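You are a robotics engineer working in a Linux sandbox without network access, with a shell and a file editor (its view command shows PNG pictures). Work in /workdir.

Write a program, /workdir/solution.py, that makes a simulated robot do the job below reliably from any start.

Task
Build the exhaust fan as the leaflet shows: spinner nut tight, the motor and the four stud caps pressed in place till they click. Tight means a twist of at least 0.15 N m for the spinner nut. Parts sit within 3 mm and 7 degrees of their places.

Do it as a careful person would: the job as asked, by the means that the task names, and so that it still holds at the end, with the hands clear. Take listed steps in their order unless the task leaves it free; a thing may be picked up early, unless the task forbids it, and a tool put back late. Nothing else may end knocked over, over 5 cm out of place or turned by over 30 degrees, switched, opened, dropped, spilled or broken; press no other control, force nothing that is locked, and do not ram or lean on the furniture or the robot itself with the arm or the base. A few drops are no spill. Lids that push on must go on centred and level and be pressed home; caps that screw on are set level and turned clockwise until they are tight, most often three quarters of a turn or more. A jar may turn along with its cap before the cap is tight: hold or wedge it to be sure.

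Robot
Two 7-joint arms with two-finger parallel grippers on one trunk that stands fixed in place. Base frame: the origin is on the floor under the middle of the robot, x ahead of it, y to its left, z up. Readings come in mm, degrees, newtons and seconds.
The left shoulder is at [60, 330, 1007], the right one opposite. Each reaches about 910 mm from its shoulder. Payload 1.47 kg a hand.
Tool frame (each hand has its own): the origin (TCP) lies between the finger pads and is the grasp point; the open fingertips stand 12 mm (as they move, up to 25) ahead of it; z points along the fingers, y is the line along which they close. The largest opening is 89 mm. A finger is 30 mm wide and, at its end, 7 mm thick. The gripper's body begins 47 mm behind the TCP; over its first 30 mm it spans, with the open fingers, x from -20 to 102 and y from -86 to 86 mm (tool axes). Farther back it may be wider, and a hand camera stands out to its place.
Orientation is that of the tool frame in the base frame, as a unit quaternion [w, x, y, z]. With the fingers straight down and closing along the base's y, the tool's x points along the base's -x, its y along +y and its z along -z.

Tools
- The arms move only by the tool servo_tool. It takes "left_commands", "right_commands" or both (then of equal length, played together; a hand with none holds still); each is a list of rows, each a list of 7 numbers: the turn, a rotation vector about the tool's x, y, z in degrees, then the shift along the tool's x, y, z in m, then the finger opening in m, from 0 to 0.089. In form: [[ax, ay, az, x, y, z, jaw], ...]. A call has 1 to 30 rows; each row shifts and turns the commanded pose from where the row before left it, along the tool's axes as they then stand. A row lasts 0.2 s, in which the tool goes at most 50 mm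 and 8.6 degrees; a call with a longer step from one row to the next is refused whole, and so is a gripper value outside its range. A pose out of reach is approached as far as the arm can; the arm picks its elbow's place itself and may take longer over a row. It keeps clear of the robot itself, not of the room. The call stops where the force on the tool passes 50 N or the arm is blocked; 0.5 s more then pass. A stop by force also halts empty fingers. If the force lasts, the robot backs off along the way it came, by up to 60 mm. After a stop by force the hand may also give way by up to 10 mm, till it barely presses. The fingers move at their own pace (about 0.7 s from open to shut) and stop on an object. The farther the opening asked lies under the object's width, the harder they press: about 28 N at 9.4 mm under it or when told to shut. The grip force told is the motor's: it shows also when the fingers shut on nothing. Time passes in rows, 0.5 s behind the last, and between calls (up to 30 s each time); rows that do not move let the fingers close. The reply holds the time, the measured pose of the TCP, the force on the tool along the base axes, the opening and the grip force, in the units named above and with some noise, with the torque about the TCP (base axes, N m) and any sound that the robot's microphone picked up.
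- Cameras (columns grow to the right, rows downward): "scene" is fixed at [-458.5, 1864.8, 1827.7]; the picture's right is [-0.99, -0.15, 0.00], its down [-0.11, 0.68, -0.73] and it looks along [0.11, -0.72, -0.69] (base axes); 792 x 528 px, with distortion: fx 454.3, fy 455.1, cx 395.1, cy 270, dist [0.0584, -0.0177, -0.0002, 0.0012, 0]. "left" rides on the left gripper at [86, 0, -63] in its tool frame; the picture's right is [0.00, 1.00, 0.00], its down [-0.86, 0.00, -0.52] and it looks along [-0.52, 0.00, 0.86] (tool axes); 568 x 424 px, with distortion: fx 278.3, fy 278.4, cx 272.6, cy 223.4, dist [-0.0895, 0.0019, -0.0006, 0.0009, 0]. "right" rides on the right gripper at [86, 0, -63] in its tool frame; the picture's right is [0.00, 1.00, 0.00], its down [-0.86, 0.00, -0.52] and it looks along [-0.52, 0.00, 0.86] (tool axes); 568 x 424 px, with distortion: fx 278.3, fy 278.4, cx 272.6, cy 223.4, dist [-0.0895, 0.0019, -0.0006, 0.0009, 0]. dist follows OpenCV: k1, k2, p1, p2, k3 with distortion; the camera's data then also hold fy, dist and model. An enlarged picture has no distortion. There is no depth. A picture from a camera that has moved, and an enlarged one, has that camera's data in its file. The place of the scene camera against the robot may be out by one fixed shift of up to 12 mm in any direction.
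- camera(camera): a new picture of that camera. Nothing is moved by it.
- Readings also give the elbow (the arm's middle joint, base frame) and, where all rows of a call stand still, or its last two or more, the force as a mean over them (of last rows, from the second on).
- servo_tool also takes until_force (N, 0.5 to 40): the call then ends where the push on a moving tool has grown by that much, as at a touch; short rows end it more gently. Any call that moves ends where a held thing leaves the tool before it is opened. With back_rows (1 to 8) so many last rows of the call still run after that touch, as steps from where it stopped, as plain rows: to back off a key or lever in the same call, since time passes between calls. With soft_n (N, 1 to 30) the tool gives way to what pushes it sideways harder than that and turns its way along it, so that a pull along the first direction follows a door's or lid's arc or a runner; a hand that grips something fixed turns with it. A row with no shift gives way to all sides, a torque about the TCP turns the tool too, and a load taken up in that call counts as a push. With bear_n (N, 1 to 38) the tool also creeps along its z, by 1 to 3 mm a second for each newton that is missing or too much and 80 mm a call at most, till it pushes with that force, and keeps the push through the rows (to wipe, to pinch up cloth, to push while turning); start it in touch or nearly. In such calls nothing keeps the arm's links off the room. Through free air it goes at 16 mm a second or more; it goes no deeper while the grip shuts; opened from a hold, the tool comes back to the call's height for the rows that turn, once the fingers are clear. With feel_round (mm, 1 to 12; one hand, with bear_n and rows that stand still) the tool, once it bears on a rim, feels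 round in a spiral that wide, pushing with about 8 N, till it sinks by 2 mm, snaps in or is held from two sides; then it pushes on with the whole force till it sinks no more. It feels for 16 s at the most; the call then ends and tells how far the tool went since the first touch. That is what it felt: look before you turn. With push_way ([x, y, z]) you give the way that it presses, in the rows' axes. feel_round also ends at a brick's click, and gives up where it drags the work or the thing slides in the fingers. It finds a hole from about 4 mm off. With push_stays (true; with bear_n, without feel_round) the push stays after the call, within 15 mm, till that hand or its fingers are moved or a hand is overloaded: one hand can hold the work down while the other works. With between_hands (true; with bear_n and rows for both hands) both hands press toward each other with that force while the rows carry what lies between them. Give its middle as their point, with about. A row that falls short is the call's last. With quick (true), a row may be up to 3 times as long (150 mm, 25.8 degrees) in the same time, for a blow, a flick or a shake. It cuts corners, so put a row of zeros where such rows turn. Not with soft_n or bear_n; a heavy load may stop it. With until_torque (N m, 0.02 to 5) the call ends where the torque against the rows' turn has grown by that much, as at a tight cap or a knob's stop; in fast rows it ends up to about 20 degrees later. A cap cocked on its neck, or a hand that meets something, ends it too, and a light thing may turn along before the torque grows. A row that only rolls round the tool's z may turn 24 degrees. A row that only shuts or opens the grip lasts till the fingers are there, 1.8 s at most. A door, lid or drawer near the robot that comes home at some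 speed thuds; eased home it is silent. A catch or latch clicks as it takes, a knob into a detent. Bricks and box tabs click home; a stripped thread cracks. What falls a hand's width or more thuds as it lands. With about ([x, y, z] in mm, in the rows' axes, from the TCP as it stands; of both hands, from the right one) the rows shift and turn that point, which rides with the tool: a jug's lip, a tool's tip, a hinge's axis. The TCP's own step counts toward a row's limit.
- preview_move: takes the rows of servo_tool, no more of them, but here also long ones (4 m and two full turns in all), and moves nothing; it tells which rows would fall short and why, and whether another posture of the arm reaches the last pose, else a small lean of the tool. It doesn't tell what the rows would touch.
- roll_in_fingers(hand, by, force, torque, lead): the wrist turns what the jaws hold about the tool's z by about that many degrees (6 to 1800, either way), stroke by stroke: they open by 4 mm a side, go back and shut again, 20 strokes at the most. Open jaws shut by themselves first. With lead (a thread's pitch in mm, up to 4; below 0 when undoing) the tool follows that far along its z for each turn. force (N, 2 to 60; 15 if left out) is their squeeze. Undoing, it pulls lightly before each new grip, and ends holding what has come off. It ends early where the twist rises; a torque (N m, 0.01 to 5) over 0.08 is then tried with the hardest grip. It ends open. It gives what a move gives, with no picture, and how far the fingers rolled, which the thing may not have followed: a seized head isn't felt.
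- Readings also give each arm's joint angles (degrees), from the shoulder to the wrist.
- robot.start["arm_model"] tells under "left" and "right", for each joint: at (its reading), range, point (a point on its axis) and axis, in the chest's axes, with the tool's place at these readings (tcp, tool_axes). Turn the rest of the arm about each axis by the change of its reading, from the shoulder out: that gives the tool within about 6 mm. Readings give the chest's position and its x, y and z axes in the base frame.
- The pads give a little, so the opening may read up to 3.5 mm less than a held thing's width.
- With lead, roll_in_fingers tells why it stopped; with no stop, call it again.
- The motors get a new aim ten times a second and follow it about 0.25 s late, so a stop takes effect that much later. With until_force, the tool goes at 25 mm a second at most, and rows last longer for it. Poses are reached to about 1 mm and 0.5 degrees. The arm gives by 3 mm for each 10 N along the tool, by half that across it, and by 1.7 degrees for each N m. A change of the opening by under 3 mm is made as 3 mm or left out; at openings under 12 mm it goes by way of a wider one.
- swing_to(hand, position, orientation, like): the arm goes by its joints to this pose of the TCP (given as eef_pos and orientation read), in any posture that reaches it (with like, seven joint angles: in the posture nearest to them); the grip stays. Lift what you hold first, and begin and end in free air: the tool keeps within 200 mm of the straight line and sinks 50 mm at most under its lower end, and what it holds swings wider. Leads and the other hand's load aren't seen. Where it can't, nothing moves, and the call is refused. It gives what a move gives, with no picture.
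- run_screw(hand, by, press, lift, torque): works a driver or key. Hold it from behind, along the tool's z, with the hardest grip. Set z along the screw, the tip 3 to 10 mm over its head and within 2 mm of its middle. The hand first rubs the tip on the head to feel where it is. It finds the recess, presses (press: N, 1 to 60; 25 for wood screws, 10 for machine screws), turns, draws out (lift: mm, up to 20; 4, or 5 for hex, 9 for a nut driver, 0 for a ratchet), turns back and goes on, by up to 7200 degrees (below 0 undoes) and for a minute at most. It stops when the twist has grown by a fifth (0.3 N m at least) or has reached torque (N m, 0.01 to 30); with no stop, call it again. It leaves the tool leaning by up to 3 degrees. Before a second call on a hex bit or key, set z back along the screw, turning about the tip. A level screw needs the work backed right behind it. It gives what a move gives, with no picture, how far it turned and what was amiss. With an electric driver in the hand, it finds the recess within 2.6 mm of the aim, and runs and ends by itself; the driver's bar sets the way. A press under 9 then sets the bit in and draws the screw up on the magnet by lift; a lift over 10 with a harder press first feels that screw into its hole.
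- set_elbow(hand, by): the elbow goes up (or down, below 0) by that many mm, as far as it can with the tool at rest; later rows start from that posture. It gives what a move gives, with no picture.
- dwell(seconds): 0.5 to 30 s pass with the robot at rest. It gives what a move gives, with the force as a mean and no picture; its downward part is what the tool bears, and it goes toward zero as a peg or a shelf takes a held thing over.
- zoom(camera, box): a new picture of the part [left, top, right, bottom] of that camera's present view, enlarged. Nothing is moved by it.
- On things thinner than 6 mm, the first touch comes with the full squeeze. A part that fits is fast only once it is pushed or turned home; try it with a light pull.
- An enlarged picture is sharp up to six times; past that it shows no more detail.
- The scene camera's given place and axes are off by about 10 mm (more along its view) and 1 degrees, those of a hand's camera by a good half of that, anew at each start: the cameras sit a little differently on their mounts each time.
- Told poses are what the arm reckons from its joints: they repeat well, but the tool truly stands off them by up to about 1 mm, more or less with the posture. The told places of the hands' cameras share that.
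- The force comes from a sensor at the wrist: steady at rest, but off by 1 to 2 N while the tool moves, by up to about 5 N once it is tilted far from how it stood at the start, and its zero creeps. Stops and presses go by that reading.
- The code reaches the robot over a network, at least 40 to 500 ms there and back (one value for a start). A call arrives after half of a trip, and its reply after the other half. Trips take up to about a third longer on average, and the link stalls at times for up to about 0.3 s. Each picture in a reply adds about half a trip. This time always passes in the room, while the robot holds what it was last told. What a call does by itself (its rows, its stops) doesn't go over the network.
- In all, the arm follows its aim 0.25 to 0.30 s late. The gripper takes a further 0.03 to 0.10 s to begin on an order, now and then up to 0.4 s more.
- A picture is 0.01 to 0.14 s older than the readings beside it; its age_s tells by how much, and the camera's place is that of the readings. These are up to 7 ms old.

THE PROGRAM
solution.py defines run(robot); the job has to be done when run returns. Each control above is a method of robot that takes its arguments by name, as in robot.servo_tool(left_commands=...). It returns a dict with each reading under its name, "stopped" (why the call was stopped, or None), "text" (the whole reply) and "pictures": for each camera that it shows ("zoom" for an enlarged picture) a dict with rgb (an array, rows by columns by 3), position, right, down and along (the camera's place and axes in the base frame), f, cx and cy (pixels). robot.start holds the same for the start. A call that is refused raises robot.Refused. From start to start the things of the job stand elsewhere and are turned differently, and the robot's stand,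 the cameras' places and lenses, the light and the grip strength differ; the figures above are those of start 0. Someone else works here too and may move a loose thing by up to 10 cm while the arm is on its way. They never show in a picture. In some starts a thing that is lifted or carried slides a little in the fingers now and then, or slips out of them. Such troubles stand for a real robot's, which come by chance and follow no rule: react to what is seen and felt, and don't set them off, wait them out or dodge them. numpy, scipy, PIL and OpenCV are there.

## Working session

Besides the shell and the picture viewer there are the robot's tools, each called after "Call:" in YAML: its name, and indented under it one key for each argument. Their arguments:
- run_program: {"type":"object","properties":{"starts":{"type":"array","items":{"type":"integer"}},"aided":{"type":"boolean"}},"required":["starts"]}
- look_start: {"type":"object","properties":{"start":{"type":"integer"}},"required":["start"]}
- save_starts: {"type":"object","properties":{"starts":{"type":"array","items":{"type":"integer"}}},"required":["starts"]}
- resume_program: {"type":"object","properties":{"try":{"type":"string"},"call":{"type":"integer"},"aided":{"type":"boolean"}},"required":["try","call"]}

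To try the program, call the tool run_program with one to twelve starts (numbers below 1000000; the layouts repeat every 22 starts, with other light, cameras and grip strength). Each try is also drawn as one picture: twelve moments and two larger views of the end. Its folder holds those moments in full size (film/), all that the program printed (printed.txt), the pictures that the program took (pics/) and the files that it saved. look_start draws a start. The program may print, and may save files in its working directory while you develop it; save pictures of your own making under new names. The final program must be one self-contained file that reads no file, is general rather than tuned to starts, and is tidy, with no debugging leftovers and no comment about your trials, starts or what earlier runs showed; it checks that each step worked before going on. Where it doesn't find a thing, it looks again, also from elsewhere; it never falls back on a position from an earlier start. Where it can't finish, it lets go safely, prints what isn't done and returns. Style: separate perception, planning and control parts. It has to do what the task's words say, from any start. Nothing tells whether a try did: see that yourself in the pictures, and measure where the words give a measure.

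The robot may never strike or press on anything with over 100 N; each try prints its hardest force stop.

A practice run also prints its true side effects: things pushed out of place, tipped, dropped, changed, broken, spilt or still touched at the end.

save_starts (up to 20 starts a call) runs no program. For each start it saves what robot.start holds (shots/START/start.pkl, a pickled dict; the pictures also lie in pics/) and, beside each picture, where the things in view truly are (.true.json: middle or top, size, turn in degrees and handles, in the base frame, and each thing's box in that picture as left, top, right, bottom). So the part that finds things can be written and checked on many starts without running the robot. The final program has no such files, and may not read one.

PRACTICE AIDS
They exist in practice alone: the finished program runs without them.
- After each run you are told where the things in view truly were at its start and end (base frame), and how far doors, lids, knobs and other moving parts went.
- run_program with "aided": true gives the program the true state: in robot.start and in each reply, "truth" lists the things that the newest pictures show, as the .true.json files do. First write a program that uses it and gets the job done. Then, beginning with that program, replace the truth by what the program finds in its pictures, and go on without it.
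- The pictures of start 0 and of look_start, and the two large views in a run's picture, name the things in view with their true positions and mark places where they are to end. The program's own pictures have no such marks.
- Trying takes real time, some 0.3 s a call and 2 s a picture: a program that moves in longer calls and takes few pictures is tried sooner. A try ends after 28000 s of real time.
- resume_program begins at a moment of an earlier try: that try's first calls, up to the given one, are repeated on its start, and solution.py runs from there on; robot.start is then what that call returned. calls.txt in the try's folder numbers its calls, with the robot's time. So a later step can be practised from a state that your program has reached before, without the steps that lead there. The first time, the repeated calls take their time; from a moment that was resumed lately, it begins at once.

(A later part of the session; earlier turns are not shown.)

```bash
cd /workdir; cat src/25_parts.py src/30_fit.py
```

```text
def finger_shape():
    """One finger, with its origin in the middle of the gripping face's tip."""
    upright = pose(axes=rotation([-90, 0, 0]))

    def slab(half_width, corner, tip, length, inner, outer):
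        faces = [(half_width, length / 2, inner), (half_width, length / 2, outer)]
        return boxed(faces, corner).placed(pose([0, 0, tip - length / 2]) @ upright)

    return Shape([slab(14.6, 2.9, -1.05, 37.3, 0, 2), slab(15.8, 3.2, -0.2, 39.4, 2, 6.9),
                  slab(7.8, 5.0, -8.35, 45, 6.9, 13.85)], 0.7, dark=True,
                 blanks=[slab(15, 0, -39, 60, 3, 26), slab(12, 0, -50, 50, 26, 45)])


def frame_shape():
    open_ends = dict(bottom=False, top=False)
    lofts = [boxed([(96, 96, 1), (98, 98, 1), (98, 98, 26), (81, 81, 26)], 10, **open_ends),
             turned([(79.5, 43.75), (77.2, 43.75), (77.2, 0.5)], 48, **open_ends),
             boxed([(29.95, 29.95, 4), (29.95, 29.95, 12), (27.8, 27.8, 12), (26.3, 26.3, 10.3), (26.3, 26.3, 4)],
                   bottom=False)]
    for turn in (0, 90, 180, 270):
        lofts.append(turned([(3, 26), (3, 36.6), (0.8, 39)], 16).placed(pose(yaw=turn) @ pose([77, 77, 0])))
        lofts.append(boxed([(24, 7.95, 0.5), (24, 7.95, 3.55)]).placed(pose(yaw=turn) @ pose([54, 0, 0])))
    return Shape(lofts, 1.5, blanks=[turned([(80.2, 26), (80.2, 43.6), (79.5, 43.6)], 24, **open_ends)])


def motor_shape():
    return Shape([boxed([(26, 26, 0), (26, 26, 18.5), (24.5, 24.5, 20)]),
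                  turned([(22, 20), (22, 22.5), (20.5, 24)]), turned([(6, 24), (6, 25)], 16),
                  turned([(2.95, 25), (2.95, 55), (2, 56)], 16)], 0.8)


def hub_shape():
    tabs = [boxed([(4, 1.72, 4), (4, 1.72, 15.15), (2.93, 0.63, 16.3)]).placed(pose(yaw=turn) @ pose([20, 0, 0]))
            for turn in range(0, 360, 72)]
    return Shape([turned([(28, 0.6), (28, 4)], 48),
                  turned([(8, 4), (8, 22), (3.25, 22), (3.25, 4)], 24, top=False), *tabs], 0.6)


def vane_shape():
    high = np.array([(7, 5, 13.8), (13.75, 7.9, 15.45), (25.65, 17.85, 17.85), (39.9, 25, 18),
                     (48.15, 23, 17.25), (52.15, 15.05, 14.7), (54, 7.1, 12.2)])
    low = high * [1, -1, -1] + UP * 19.8
    return Shape([boxed([(4.17, 1.89, 0), (7.5, 5.3, 0), (7.5, 5.3, 18), (4.17, 1.89, 18), (4.17, 1.89, 0)],
                        bottom=False, top=False),
                  Loft([[a, b, b - UP * 1.75, a - UP * 1.75] for a, b in zip(high, low)], bottom=False)], 0.6)


def nut_shape():
    return Shape([turned([(24, 0.1), (24, 3.55)], 48), turned([(13.65, 3.55), (13.65, 15.9), (11.6, 18)])],
                 0.7, dark=True)


def guard_shape():
    lofts = [turned([(19, 47), (19, 49)]), turned([(14, 49), (14, 61.8), (12, 64)])]
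    for turn in (45, 135, 225, 315):
        lofts.append(boxed([(17.15, 8.4, 0), (17.15, 8.4, 0.8)], 4.7).placed(pose(yaw=turn) @ pose([100.9, 0, 0])))
        lofts.append(turned([(3.62, 0.82), (3.6, 0.82), (3.6, 0.81)], 20, bottom=False, top=False)
                     .placed(pose(yaw=turn) @ pose([108.9, 0, 0])))
    return Shape(lofts, 0.8, blanks=[turned([(86, 0), (86, 24), (79, 39), (47, 46), (19, 46.5)], 24, bottom=False)])


def cap_shape():
    return Shape([turned([(8, 0), (8, 12), (6, 15)])], 0.4, dark=True)


@dataclass(frozen=True)
class Grip:
    """A way to hold a part, in the part's frame."""

    width: float
    floor: float                # the height of the fingers' lowest point
    turns: tuple = (0,)         # headings of the tool
    centre: float = 0.0         # where the fingertips stand along the part's x
    steepest: int = 40          # the most that the fingers may be tilted
    flaw: float = 0.0           # how much less sure it is than the part's best grip


@dataclass(frozen=True, eq=False)
class Kind:
    name: str
    shape: Shape
    symmetry: int               # the turn after which it looks the same; 0 if it is round
    grips: tuple = ()
    rest: tuple = (np.eye(4),)  # how it settles on bare table, from upright

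    @property
    def height(self):
        return self.shape.corners[:, 2].max()

    @property
    def alike(self):
        """Turns about its axis that change nothing."""
        return [pose(yaw=turn) for turn in range(0, 360, self.symmetry or 15)]


FINGER = finger_shape()
FRAME = Kind("frame", frame_shape(), 90)
MOTOR = Kind("motor", motor_shape(), 90, (Grip(52, 3), Grip(52, 8, flaw=0.5)))
HUB = Kind("hub", hub_shape(), 72, (Grip(44.4, 5.5, (90, 270), 1.8, 10), Grip(46.7, 5.5, (0, 180), 5.8, flaw=0.7)))
VANE = Kind("vane", vane_shape(), 360, tuple(Grip(10.6, floor, (0, 180), centre, flaw=floor / 8 - (centre + 9.5) / 3)
                                             for floor in (3, 11) for centre in (-9.5, -13, -16.5)),
            (pose([7.5, 5.3, 0], axes=rotation([-17.7, 11.5, 0])) @ pose([-7.5, -5.3, 0]),))
NUT = Kind("spinner nut", nut_shape(), 0, (Grip(27, 5),))
GUARD = Kind("guard", guard_shape(), 90, (Grip(28, 50.5, (-30, -15, 0, 15, 30), steepest=30),))
CAP = Kind("stud cap", cap_shape(), 0, (Grip(16, 2.5), Grip(16, 2.5, centre=5, flaw=0.2)))


@dataclass(frozen=True, eq=False)
class Socket:
    """Where a part goes on its host; heights count from the part's final place."""

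    name: str
    kind: Kind
    host: Kind
    place: np.ndarray
    entry: float                # where the part first meets its host
    release: float              # where the fingers let go
    steepest: int               # the most that the fingers may be tilted there
    thumb: Grip = None          # where the fingertips press the part home
    clicks: bool = False


SOCKETS = [
    Socket("motor", MOTOR, FRAME, pose(UP * 4), 8, 1.2, 10, Grip(16, 24, steepest=10), clicks=True),
    Socket("hub", HUB, MOTOR, pose(UP * 25), 31, 0, 10),
    *(Socket(f"vane {k + 1}", VANE, HUB, pose(yaw=72 * k) @ pose([20, 0, 4]), 12.3, 7.5, 0,
             Grip(0, 18, (0, 180), 4, 0)) for k in range(5)),
    Socket("spinner nut", NUT, HUB, pose(UP * 22), 9, 8, 0),
    Socket("guard", GUARD, FRAME, pose(UP * 26), 18, 0, 30),
    *(Socket(f"stud cap {k + 1}", CAP, FRAME, pose(yaw=90 * k) @ pose([77, 77, 27.5]), 11.5, 1.2, 40,
             Grip(0, 15, steepest=35), clicks=True) for k in range(4)),
]

# ======================================================================================
# Perception: fitting shapes to pictures
# ======================================================================================

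EDGE_FLOOR = 3.0
TRUSTED_POINTS = 60
SWELL = 0.06
MOUNT_SLACK = np.array([8, 8, 8, 0.7, 0.7, 0.7])


class View:
    """An undistorted picture of a hand camera."""

    BINS = 8

    def __init__(self, picture, mount, gap):
        self.rgb = picture["rgb"]
        self.f = picture["f"]
        self.centre = np.array([picture["cx"], picture["cy"]])
        axes = Rotation.from_matrix(np.c_[picture["right"], picture["down"], picture["along"]])
        self.told = pose(picture["position"], axes=axes.as_matrix())
        self.mount = mount
        self.tool = self.told @ inverse(CAMERA_IN_TOOL)
        self.fingers = [Body(FINGER, self.tool @ pose(yaw=side) @ pose([0, gap / 2, tip_reach(gap)]))
                        for side in (0, 180)]
        self.size = np.array(self.rgb.shape[1::-1])
        self.image = cv2.GaussianBlur(np.float32(self.rgb), (0, 0), 0.8)
        self._maps = {}

    @property
    def camera(self):
        return self.told @ self.mount.error

    def project(self, points):
        local = carry(inverse(self.camera), points)
        return self.f * local[..., :2] / np.maximum(local[..., 2:], 1.0) + self.centre

    def sight(self, pixels):
        slopes = (np.asarray(pixels, float) - self.centre) / self.f
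        return np.concatenate([slopes, np.ones(slopes.shape[:-1] + (1,))], axis=-1) @ self.camera[:3, :3].T

    def on_level(self, pixels, z):
        """Where the sight lines through pixels meet the level z."""
        eye, sight = self.camera[:3, 3], self.sight(pixels)
        return eye + sight * (z - eye[2]) / np.minimum(sight[..., 2:], -1e-3)

    def scale_at(self, point):
        """Pixels per millimetre at a point."""
        return self.f / max(carry(inverse(self.camera), point)[2], 1.0)

    def inside(self, pixels, margin=3):
        return np.all((pixels >= margin) & (pixels <= self.size - 1 - margin), axis=-1)

    def may_hide(self, body, points):
        corners = body.corners
        near, far = self.project(corners), self.project(points)
        apart = (near.min(axis=0) > far.max(axis=0)).any() or (near.max(axis=0) < far.min(axis=0)).any()
        return not apart and corners[:, 2].max() > points[:, 2].min()

    def cover(self, bodies):
        """The pixels that bodies take up."""
        mask = np.zeros(self.size[::-1], np.uint8)
        for body in bodies:
            corners = self.project(carry(body.pose, body.shape.triangles))
            for triangle in np.int32(np.clip(corners, -4000, 4000) * 8):
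                cv2.fillConvexPoly(mask, triangle, 1, shift=3)
        return mask

    def sample(self, image, pixels):
        u, v = np.clip(np.round(pixels), 0, self.size - 1).astype(int).T
        return image[v, u]

    def edge_maps(self, shrink):
        """How clearly an edge runs through each pixel, for each direction of its normal."""
        if shrink not in self._maps:
            image = cv2.resize(self.image, None, fx=1 / shrink, fy=1 / shrink, interpolation=cv2.INTER_AREA)
            dx, dy = (cv2.Sobel(image, cv2.CV_32F, *order, scale=1 / 8) for order in ((1, 0), (0, 1)))
            xx, xy, yy = (dx * dx).mean(axis=2), (dx * dy).mean(axis=2), (dy * dy).mean(axis=2)
            strength = np.sqrt(xx + yy)
            floor = max(1.5, 3.0 * float(np.median(strength)))
            clear = strength ** 2 / (strength ** 2 + floor ** 2)
            maps = []
            for angle in np.arange(self.BINS) * 2 * np.pi / self.BINS:
                along = ((xx - yy) * np.cos(angle) + 2 * xy * np.sin(angle)) / (xx + yy + 1e-6)
                agree = clear * np.clip(along, 0, 1) ** 2
                maps.append(cv2.GaussianBlur(np.float32(agree), (0, 0), 0.7))
            self._maps[shrink] = np.array(maps)
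        return self._maps[shrink]

    def profiles(self, pixels, normals, reach):
        """The strength of the colour change along each normal, at half-pixel steps out to `reach`."""
        steps = np.arange(-reach - 0.5, reach + 0.6, 0.5)
        tangents = normals @ [[0, 1], [-1, 0]]
        lines = 0
        for side in (-1.5, 0.0, 1.5):
            at = np.float32((pixels + side * tangents)[:, None] + normals[:, None] * steps[:, None])
            lines = lines + cv2.remap(self.image, at[..., 0], at[..., 1], cv2.INTER_LINEAR,
                                      borderMode=cv2.BORDER_REPLICATE) / 3
        return steps[1:-1], np.sqrt(((lines[:, 2:] - lines[:, :-2]) ** 2).mean(axis=2))


class Mount:
    """How a camera truly sits on its hand, against the place that the robot tells."""

    def __init__(self):
        self.error = np.eye(4)


class Body:
    """A shape at a pose. `slack` is how far it may be from there: three shifts, then three turns.

    The slack's axes are those of the base, turned about the vertical by `heading`.
    """

    def __init__(self, shape, place, slack=None, heading=0.0):
        self.shape, self.pose, self.prior = shape, place, place
        self.support = 0.0
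        self.stiffness = None
        if slack is not None:
            axes = np.kron(np.eye(2), rotation(UP * heading))
            self.stiffness = axes @ np.diag(np.power(slack, -2.0)) @ axes.T

    @property
    def corners(self):
        return carry(self.pose, self.shape.corners)


class Outline:
    """The edge points of a body that show in a view; of a dark body, a rough outline holds only the silhouette."""

    def __init__(self, view, body, others=(), rough=False):
        self.view, self.body = view, body
        place, eye = body.pose, view.camera[:3, 3]
        index = body.shape.shown(carry(inverse(place), eye))
        points = carry(place, body.shape.points[index])
        keep = view.inside(view.project(points))
        index, points = index[keep], points[keep]
        for other in {id(b): b for b in (body, *others, *view.fingers)}.values():
            if len(points) and view.may_hide(other, points):
                back = inverse(other.pose)
                keep = ~other.shape.hides(carry(back, eye), carry(back, points))
                index, points = index[keep], points[keep]
        self.index = index
        self.update()
        if rough and body.shape.dark and len(index):
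            cover = view.cover([body])
            sides = [view.sample(cover, self.pixels + reach * self.normals) for reach in (-2.5, 2.5)]
            self.index = index[sides[0] != sides[1]]
            self.update()

    def update(self):
        place, shape = self.body.pose, self.body.shape
        self.points = carry(place, shape.points[self.index])
        self.pixels = self.view.project(self.points)
        run = self.view.project(self.points + 0.1 * shape.tangents[self.index] @ place[:3, :3].T) - self.pixels
        self.normals = unit(run) @ [[0, 1], [-1, 0]]

    def match(self, reach):
        """Offsets along the normals to the nearest clear edges of the picture, with weights."""
        steps, change = self.view.profiles(self.pixels, self.normals, reach)
        middle = change[:, 1:-1]
        peaks = (middle >= change[:, :-2]) & (middle > change[:, 2:])
        clear = middle ** 2 / (middle ** 2 + EDGE_FLOOR ** 2)
        merit = peaks * clear * middle ** 0.25 * np.exp(-2 * (steps[1:-1] / reach) ** 2)
        best, rows = merit.argmax(axis=1), np.arange(len(merit))
        low, top, high = (change[rows, best + k] for k in range(3))
        fine = 0.25 * (high - low) / np.maximum(2 * top - low - high, 1e-6)
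        return steps[best + 1] + np.clip(fine, -0.3, 0.3), (clear * peaks)[rows, best]

    def pull(self):
        """How far each point's pixel goes along its normal for a shift of the point in space."""
        camera = self.view.camera
        local = carry(inverse(camera), self.points)
        slope = np.c_[self.normals, -(self.normals * local[:, :2]).sum(axis=1) / local[:, 2]]
        return (slope * self.view.f / local[:, 2:]) @ camera[:3, :3].T

    def swell(self):
        """How far each pixel goes along its normal when blur and glare make the body look larger."""
        outward = unit(self.pixels - self.pixels.mean(axis=0))
        return (outward * self.normals).sum(axis=1) * SWELL * self.view.scale_at(self.points.mean(axis=0))


def nudged(place, step):
    return pose(place[:3, 3] + step[:3], axes=rotation(step[3:]) @ place[:3, :3])


def departure(place, start):
    return np.r_[place[:3, 3] - start[:3, 3], rotation_vector(place[:3, :3] @ start[:3, :3].T)]


def refine(sights, reaches=(8, 5, 3, 2.5), mount=None):
    """Moves the bodies with slack (and the camera's mount) till their edges lie on those of the pictures.

    `sights` holds (view, bodies to fit, bodies that may hide them).
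    """
    bodies = list({id(b): b for _, fitted, _ in sights for b in fitted}.values())
    free = [b for b in bodies if b.stiffness is not None]
    column = {id(b): 6 * i for i, b in enumerate(free)}
    stiffness = block_diag(*[b.stiffness for b in free], *([np.diag(MOUNT_SLACK ** -2.0)] if mount else []))
    for reach in reaches:
        outlines = [Outline(view, body, [b for b in (*fitted, *hiding) if b is not body], rough=reach > 3)
                    for view, fitted, hiding in sights for body in fitted]
        outlines = [o for o in outlines if len(o.index) > 5]
        for _ in range(3):
            off = [departure(b.pose, b.prior) for b in free]
            off = np.concatenate(off + ([departure(mount.error, np.eye(4))] if mount else []))
            normal, target = stiffness.copy(), -stiffness @ off
            tally = {id(b): np.zeros(2) for b in bodies}
            for outline in outlines:
                outline.update()
                view, body = outline.view, outline.body
                offsets, clear = outline.match(reach)
                tally[id(body)] += (clear * (np.abs(offsets) < 1.5)).sum(), len(clear)
                weights = clear / (1 + (offsets / (0.3 * reach)) ** 2) ** 2
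                weights *= min(1.0, TRUSTED_POINTS / len(weights))
                pull, rows = outline.pull(), np.zeros((len(offsets), len(off)))
                if id(body) in column:
                    arm, at = outline.points - body.pose[:3, 3], column[id(body)]
                    rows[:, at:at + 6] = np.c_[pull, np.radians(np.cross(arm, pull))]
                if mount:
                    arm, axes = outline.points - view.camera[:3, 3], view.told[:3, :3]
                    rows[:, -6:] = -np.c_[pull @ axes, np.radians(np.cross(arm, pull) @ axes)]
                swell = outline.swell()
                shared = rows.T @ (weights * swell) / (weights @ swell ** 2 + 1)
                normal += rows.T @ (rows * weights[:, None]) - np.outer(shared, rows.T @ (weights * swell))
                target += rows.T @ (weights * offsets) - shared * (weights * swell @ offsets)
            step = np.linalg.solve(normal, target)
            for body in free:
                body.pose = nudged(body.pose, step[column[id(body)]:][:6])
            if mount:
                mount.error = nudged(mount.error, step[-6:])
    for body in bodies:
        found, total = tally[id(body)]
        body.support = found / max(total, 20)


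def best_shift(outlines, radius, shrink):
    """The shift in the picture, within `radius` pixels, that puts outlines on the most edges."""
    span = int(np.ceil(radius / shrink))
    padded = np.pad(outlines[0].view.edge_maps(shrink), ((0, 0), (span, span + 1), (span, span + 1)))
    pixels, normals = np.vstack([o.pixels for o in outlines]), np.vstack([o.normals for o in outlines])
    every = max(1, len(pixels) // 300)
    cells = np.round((pixels[::every] + 0.5) / shrink - 0.5).astype(int)
    bins = np.round(np.arctan2(normals[::every, 1], normals[::every, 0]) / np.pi * View.BINS).astype(int)
    score = np.zeros((2 * span + 1,) * 2, np.float32)
    for (u, v), k in zip(cells, bins % View.BINS):
        score += padded[k, v:v + 2 * span + 1, u:u + 2 * span + 1]
    grid = np.arange(-span, span + 1)
    score *= grid[:, None] ** 2 + grid ** 2 <= span ** 2
    v, u = np.unravel_index(score.argmax(), score.shape)
    return score[v, u] / max(len(cells), 20), np.array([u - span, v - span]) * float(shrink)


def slid(view, place, middle, shift):
    """A pose slid along the level so that its point `middle` moves by `shift` in the picture."""
    return shifted(place, view.on_level(view.project(middle) + shift, middle[2]) - middle)


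def register(view, body, radius, variants=(np.eye(4),), hiding=(), tries=3):
    """Fits a body that may lie up to `radius` from its pose, starting from each variant of that pose."""
    start, centre = body.pose, body.shape.corners.mean(axis=0)
    scale = view.scale_at(carry(start, centre))
    guesses = []
    for variant in variants:
        place = start @ pose(centre) @ variant @ pose(-centre)
        outline = Outline(view, Body(body.shape, place), hiding, rough=True)
        if len(outline.index) > 15:
            score, shift = best_shift([outline], radius * scale, int(np.clip(round(scale / 2), 1, 4)))
            guesses.append((score, slid(view, place, carry(place, centre), shift)))
    results = [(0.0, body.pose)]
    for _, body.pose in sorted(guesses, key=lambda guess: -guess[0])[:tries]:
        refine([(view, [body], hiding)])
        results.append((body.support, body.pose))
    body.support, body.pose = max(results, key=lambda result: result[0])
    return body


def variations(turns=(0,), lifts=(0,), pitches=(0,), axis=(0, 1, 0)):
    return [pose(UP * lift, axes=rotation(np.multiply(axis, pitch)) @ rotation(UP * turn))
            for turn in turns for lift in lifts for pitch in pitches]


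def calibrate(views):
    """Finds the camera's mount from pictures of the fingers; tells whether they then fit."""
    view, mount = views[0], views[0].mount
    guesses = []
    for depth in np.arange(-27, 28, 3):
        mount.error = pose(UP * depth)
        scale = view.scale_at(carry(view.tool, UP * 10))
        score, shift = best_shift([Outline(view, finger, rough=True) for finger in view.fingers], 20 * scale, 2)
        guesses.append((score, pose([*(-shift / scale), depth])))
    results = []
    for _, mount.error in sorted(guesses, key=lambda guess: -guess[0])[:4]:
        refine([(v, v.fingers, []) for v in views], (14, 10, 7, 5, 3, 2.5), mount)
        results.append((np.mean([finger.support for v in views for finger in v.fingers]), mount.error))
    support, mount.error = max(results, key=lambda result: result[0])
    return support > 0.5
```

```bash
cd /workdir; cat src/35_scene.py src/50_plan.py
```

```text
# ======================================================================================
# Perception: what is known of the scene, and close looks at it
# ======================================================================================

GOOD_FIT = 0.5


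class Setback(Exception):
    """Something is not as expected; the job takes stock and goes on from what it then sees."""


class Part:
    """A part that lies loose or, once it has a socket, rides on its host; `local` is its pose there."""

    def __init__(self, kind, place):
        self.kind, self.shape = kind, kind.shape
        self.host = self.socket = None
        self.local = place

    @property
    def pose(self):
        return self.local if self.host is None else self.host.pose @ self.local

    @property
    def position(self):
        return self.pose[:3, 3]

    @property
    def corners(self):
        return carry(self.pose, self.shape.corners)


class Scene:
    def __init__(self):
        self.parts = []
        self.table = None
        self.free_spots = np.zeros((0, 3))      # x, y and the radius of bare table around them
        self.rims = np.zeros((0, 3))

    @property
    def frame(self):
        return self.first(FRAME)

    def first(self, kind):
        return next((part for part in self.parts if part.kind is kind), None)

    def loose(self, kind):
        return [part for part in self.parts if part.kind is kind and part.socket is None]

    def note(self, part, body):
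        """Takes over where a part was seen. The fan moves as a whole, and only the hub turns in it."""
        if body.support < GOOD_FIT:
            raise Setback(f"the {part.kind.name} is not seen where it should be")
        if part.host is None and part.kind is not FRAME:
            part.local = body.pose
            return
        if part.kind in (FRAME, HUB):
            part.local = part.local @ pose(yaw=yaw_of(body.pose) - yaw_of(part.pose))
        self.frame.local = shifted(self.frame.local, (body.pose[:3, 3] - part.position) * [1, 1, 0])

    def others(self, *left_out):
        return [part for part in self.parts if part not in left_out]

    def obstacles(self, *left_out):
        return np.vstack([self.rims, *(carry(part.pose, part.shape.cloud) for part in self.others(*left_out))])


def sight_standing(hand, part, hiding, radius):
    """Fits a part that stands upright within `radius` of its known pose."""
    body = Body(part.shape, part.pose, (radius, radius, 3, 1.5, 1.5, 8))
    view = hand.look(body.corners, 0.7 * radius)
    turns = (-6, -3, 0, 3, 6) if part.kind.symmetry else (0,)
    return register(view, body, radius, variations(turns, (-5, -2.5, 0, 2.5, 5)), hiding)


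def sight_closely(hand, part, hiding):
    body = Body(part.shape, part.pose, (1.5, 1.5, 0.5, 1, 1, 2))
    return register(hand.look(body.corners, 4), body, 2, hiding=hiding)


def sight_held(hand, part, hold):
    """Fits the part in the fingers, where it may have slid down and tipped."""
    corners = carry(hand.pose @ inverse(hold), part.shape.corners)
    view = hand.look(np.vstack([corners, corners - UP * 8]), 3)
    place = view.tool @ inverse(hold)
    body = Body(part.shape, place, (1.0, 0.5, 4, 1.5, 4, 1.5), heading_of(view.tool))
    return register(view, body, 3, variations(lifts=(-10, -7.5, -5, -2.5, 0), pitches=(-6, 0, 6), axis=hold[:3, 1]))


def fit_host(view, host, hiding):
    """Fits a part of the fan that takes another; the hub may have turned on its shaft."""
    turning = host.kind is HUB
    body = Body(host.shape, host.pose, (3, 3, 0.7, 0.3, 0.3, 10 if turning else 1.5))
    return register(view, body, 5, variations(range(-12, 13, 4) if turning else (0,), (-1.5, 0, 1.5)), hiding)


def fit_seated(view, part, hiding):
    """Fits a part that is somewhere on its way into its socket."""
    body = Body(part.shape, part.pose, (1, 1, 6, 4, 4, 5))
    lifts, droops = np.arange(0, part.socket.entry, 2.5), (0, 5) if part.kind is VANE else (0,)
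    return register(view, body, 2, variations(lifts=lifts, pitches=droops), hiding)


# ======================================================================================
# Planning
# ======================================================================================

EASY_STRETCH, FULL_STRETCH = 612.0, 634.0
FULL_ROLL = 145.0
FINGER_PLAY = 12.0          # how much wider than a part the fingers open


def wrist_roll(side, tool):
    """How far the wrist has to roll from the middle of its range."""
    return wrap(heading_of(tool) - bearing(tool[:3, 3] - SHOULDERS[side]))


def stretch(side, tool):
    """The distance from shoulder to wrist that a tool pose asks for."""
    x, y, z = carry(inverse(tool), SHOULDERS[side])
    return np.hypot(np.hypot(x, y) - 76, z + 247)


def viewpoint(point, distance, heading, tilt):
    """The tool pose from which the camera looks straight at a point."""
    axes = attitude(heading, tilt)
    return pose(point - axes @ carry(CAMERA_IN_TOOL, UP * distance), axes=axes)


def grasp_pose(grip, turn, tilt):
    """The tool's pose in the part's frame."""
    slope = np.radians(tilt)
    tip_height = grip.floor + 12.6 * np.sin(slope) + 3.2 * (1 - np.cos(slope))
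    tip = pose([grip.centre, 0, tip_height], axes=attitude(turn, tilt))
    return shifted(tip, 4 * np.sin(slope) * direction(turn)) @ pose(-UP * tip_reach(grip.width))


def clearance(tool, shut, opened, points):
    """How far points stay from the gripper while its fingers go between two openings."""
    if not len(points):
        return np.inf
    x, y, z = carry(inverse(tool), points).T
    side, back = np.abs(y), z - max(tip_reach(shut), tip_reach(opened))
    gaps = [np.maximum.reduce([np.abs(x) - half_width, shut / 2 - side, side - opened / 2 - thickness, back + start])
            for half_width, thickness, start in ((15.8, 7, 0), (7.8, 14, 8), (16, 30, 38))]
    gaps += [np.maximum.reduce([x - 110, rear - x, side - 86, z + start]) for rear, start in ((-20, 47), (-55, 77))]
    return float(np.min(gaps))


def nearby(points, centre, radius):
    return points[np.hypot(*(points[:, :2] - centre[:2]).T) < radius]


def reach_cost(side, tool):
    length, roll = stretch(side, shifted(tool, UP * 20)), abs(wrist_roll(side, tool))
    if length > FULL_STRETCH or roll > FULL_ROLL:
        return np.inf
    return max(0.0, length - EASY_STRETCH) / 12 + (roll / 110) ** 2


def pose_cost(side, tool, width, obstacles):
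    """How awkward it is to work the fingers at a tool pose; infinite where it can't be done."""
    cost = reach_cost(side, tool)
    if np.isfinite(cost):
        room = clearance(tool, width, width + FINGER_PLAY, obstacles)
        cost = cost + max(0.0, 4 - room) / 2 if room > 0.2 else np.inf
    return cost


@dataclass(frozen=True)
class Transfer:
    """How one hand takes a part to a goal; `hold` is the tool's pose in the part's frame."""

    cost: float
    grip: Grip = None
    hold: np.ndarray = None
    goal: np.ndarray = None


@lru_cache(maxsize=None)
def holds_of(kind):
    """The grips, tool poses and costs that don't meet the part itself."""
    holds = []
    for grip in kind.grips:
        for turn, tilt in product(grip.turns, range(0, grip.steepest + 1, 5)):
            hold = grasp_pose(grip, turn, tilt)
            if clearance(hold, grip.width + 2, grip.width + FINGER_PLAY, kind.shape.cloud) > 0.5:
                holds.append((grip, hold, grip.flaw + tilt / 15))
    return holds


def hold_costs(side, kind, place, obstacles):
    """The cost of each hold (rows) from each of the part's alike sides (columns) at a place."""
    obstacles = nearby(obstacles, place[:3, 3], 190)
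    bottom = carry(place, kind.shape.corners)[:, 2].min()
    ground = np.array(list(product(range(-40, 41, 4), range(-40, 41, 4), [0]))) + [*place[:2, 3], bottom - 1]
    obstacles = np.vstack([obstacles[obstacles[:, 2] > bottom], ground])
    return np.array([[pose_cost(side, place @ turn @ hold, grip.width, obstacles) for turn in kind.alike]
                     for grip, hold, _ in holds_of(kind)])


def best_transfer(kind, taking, leaving, goal):
    """The cheapest hold for both ends. A part that isn't round rather keeps the way it faces."""
    turned_over = 3.0 * (kind.symmetry > 0) * (1 - np.eye(len(kind.alike)))
    own = np.array([cost for _, _, cost in holds_of(kind)])
    costs = own[:, None, None] + taking[:, :, None] + leaving[:, None, :] + turned_over
    index, first, last = np.unravel_index(costs.argmin(), costs.shape)
    grip, hold, _ = holds_of(kind)[index]
    return Transfer(costs.min(), grip, kind.alike[first] @ hold, goal @ kind.alike[last] @ inverse(kind.alike[first]))


def socket_pose(scene, socket):
    return scene.first(socket.host).pose @ socket.place


def parking_places(scene, kind, obstacles):
    """Poses on bare table in easy reach of both hands, where a part can stand with room for the fingers."""
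    centre = kind.shape.corners.mean(axis=0) * [1, 1, 0]
    radius = np.hypot(*(kind.shape.corners - centre)[:, :2].T).max()
    spots = scene.free_spots[scene.free_spots[:, 2] > 0.75 * radius]
    if not len(spots):
        return []
    away = np.max([np.hypot(*(spots[:, :2] - shoulder[:2]).T) for shoulder in SHOULDERS.values()], axis=0)
    merit = np.minimum(spots[:, 2], radius + 15) - np.maximum(away - 650, 0) / 2 - away / 50
    for spot in spots[np.argsort(-merit)]:
        if not len(nearby(obstacles, spot, radius + 8)):
            return [pose([*spot[:2], scene.table], yaw) @ pose(-centre)
                    for yaw in (range(-180, 180, 30) if kind.symmetry else (0,))]
    return []


def plan_route(scene, part, socket):
    """The hand that takes the part next, and how: the left to its socket, or the right to a parking place."""
    kind, obstacles, start = part.kind, scene.obstacles(part), settled(part.pose)
    goal = socket_pose(scene, socket)
    leaving = hold_costs("left", kind, shifted(goal, UP * socket.release), obstacles)
    leaving[[180 - lean_of(hold) > socket.steepest + 1 for _, hold, _ in holds_of(kind)]] = np.inf
    direct = best_transfer(kind, hold_costs("left", kind, start, obstacles), leaving, goal)
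    options = [(direct.cost, "left", direct)]
    if direct.cost > 5:
        taking = hold_costs("right", kind, start, obstacles)
        for place in parking_places(scene, kind, obstacles):
            fetch = best_transfer(kind, taking, hold_costs("right", kind, place, obstacles), place)
            if np.isfinite(fetch.cost):
                parked = hold_costs("left", kind, fetch.goal @ kind.rest[0], obstacles)
                onward = best_transfer(kind, parked, leaving, goal)
                options.append((fetch.cost + onward.cost + 2, "right", fetch))
    cost, side, transfer = min(options, key=lambda option: option[0])
    if not np.isfinite(cost):
        raise Setback(f"no way to take the {kind.name}")
    return side, transfer


def plan_thumb(scene, part):
    """The tool pose at which the fingertips touch a fitted part from above."""
    thumb, obstacles = part.socket.thumb, nearby(scene.obstacles(part), part.position, 190)
    options = []
    for turn, heading, tilt in product(part.kind.alike, thumb.turns, range(0, thumb.steepest + 1, 5)):
        tool = level(part.pose) @ turn @ thumb_pose(thumb, heading, tilt)
        room = clearance(shifted(tool, UP * 2), thumb.width, thumb.width, obstacles)
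        options.append((reach_cost("left", tool) + tilt / 10 + (0 if room > 0.5 else 100), tool))
    return min(options, key=lambda option: option[0])[1]


def thumb_pose(thumb, turn, tilt):
    """Like a grasp pose, but tilted fingers touch with their lowest corner."""
    slope = np.radians(tilt)
    tip = pose([thumb.centre, 0, thumb.floor + 12.6 * np.sin(slope) + 3.2 * (1 - np.cos(slope))],
               axes=attitude(turn, tilt))
    return shifted(tip, (11.0 if tilt else 0.0) * direction(turn)) @ pose(-UP * tip_reach(thumb.width))


def travel_level(start, target, hanging, radius, obstacles):
    """The lowest height at which the TCP may cross, with `hanging` mm below it out to `radius`."""
    way = (target - start)[:2]
    share = np.clip((obstacles[:, :2] - start[:2]) @ way / max(way @ way, 1e-6), 0, 1)
    aside = np.hypot(*(obstacles[:, :2] - start[:2] - share[:, None] * way).T)
    return max(obstacles[aside < radius + 12, 2].max(initial=0) + hanging + 12,
               obstacles[aside < 160, 2].max(initial=0))


def peek_offset(kind, tool):
    """A step aside after which the held part no longer hides its socket from the camera."""
    if kind is GUARD:
        return np.zeros(3)
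    across = direction(heading_of(tool) + 90)
    inward = -np.sign(across @ (tool[:3, 3] - SHOULDERS["left"]))
    return inward * across * 38 if kind is VANE else -direction(heading_of(tool)) * 30


def socket_surroundings(host, socket):
    if socket.kind is CAP:
        return carry(host.pose @ socket.place, oblong(35, 35, 0))
    return carry(host.pose, oblong(42, 42, 8)) if socket.kind is MOTOR else host.corners


def inspection_pose(point):
    heading = bearing(point - SHOULDERS["left"])
    poses = [viewpoint(point, 170, heading, tilt) for tilt in range(0, 50, 5)]
    return next((tool for tool in poses if stretch("left", tool) < FULL_STRETCH - 6), poses[-1])
```

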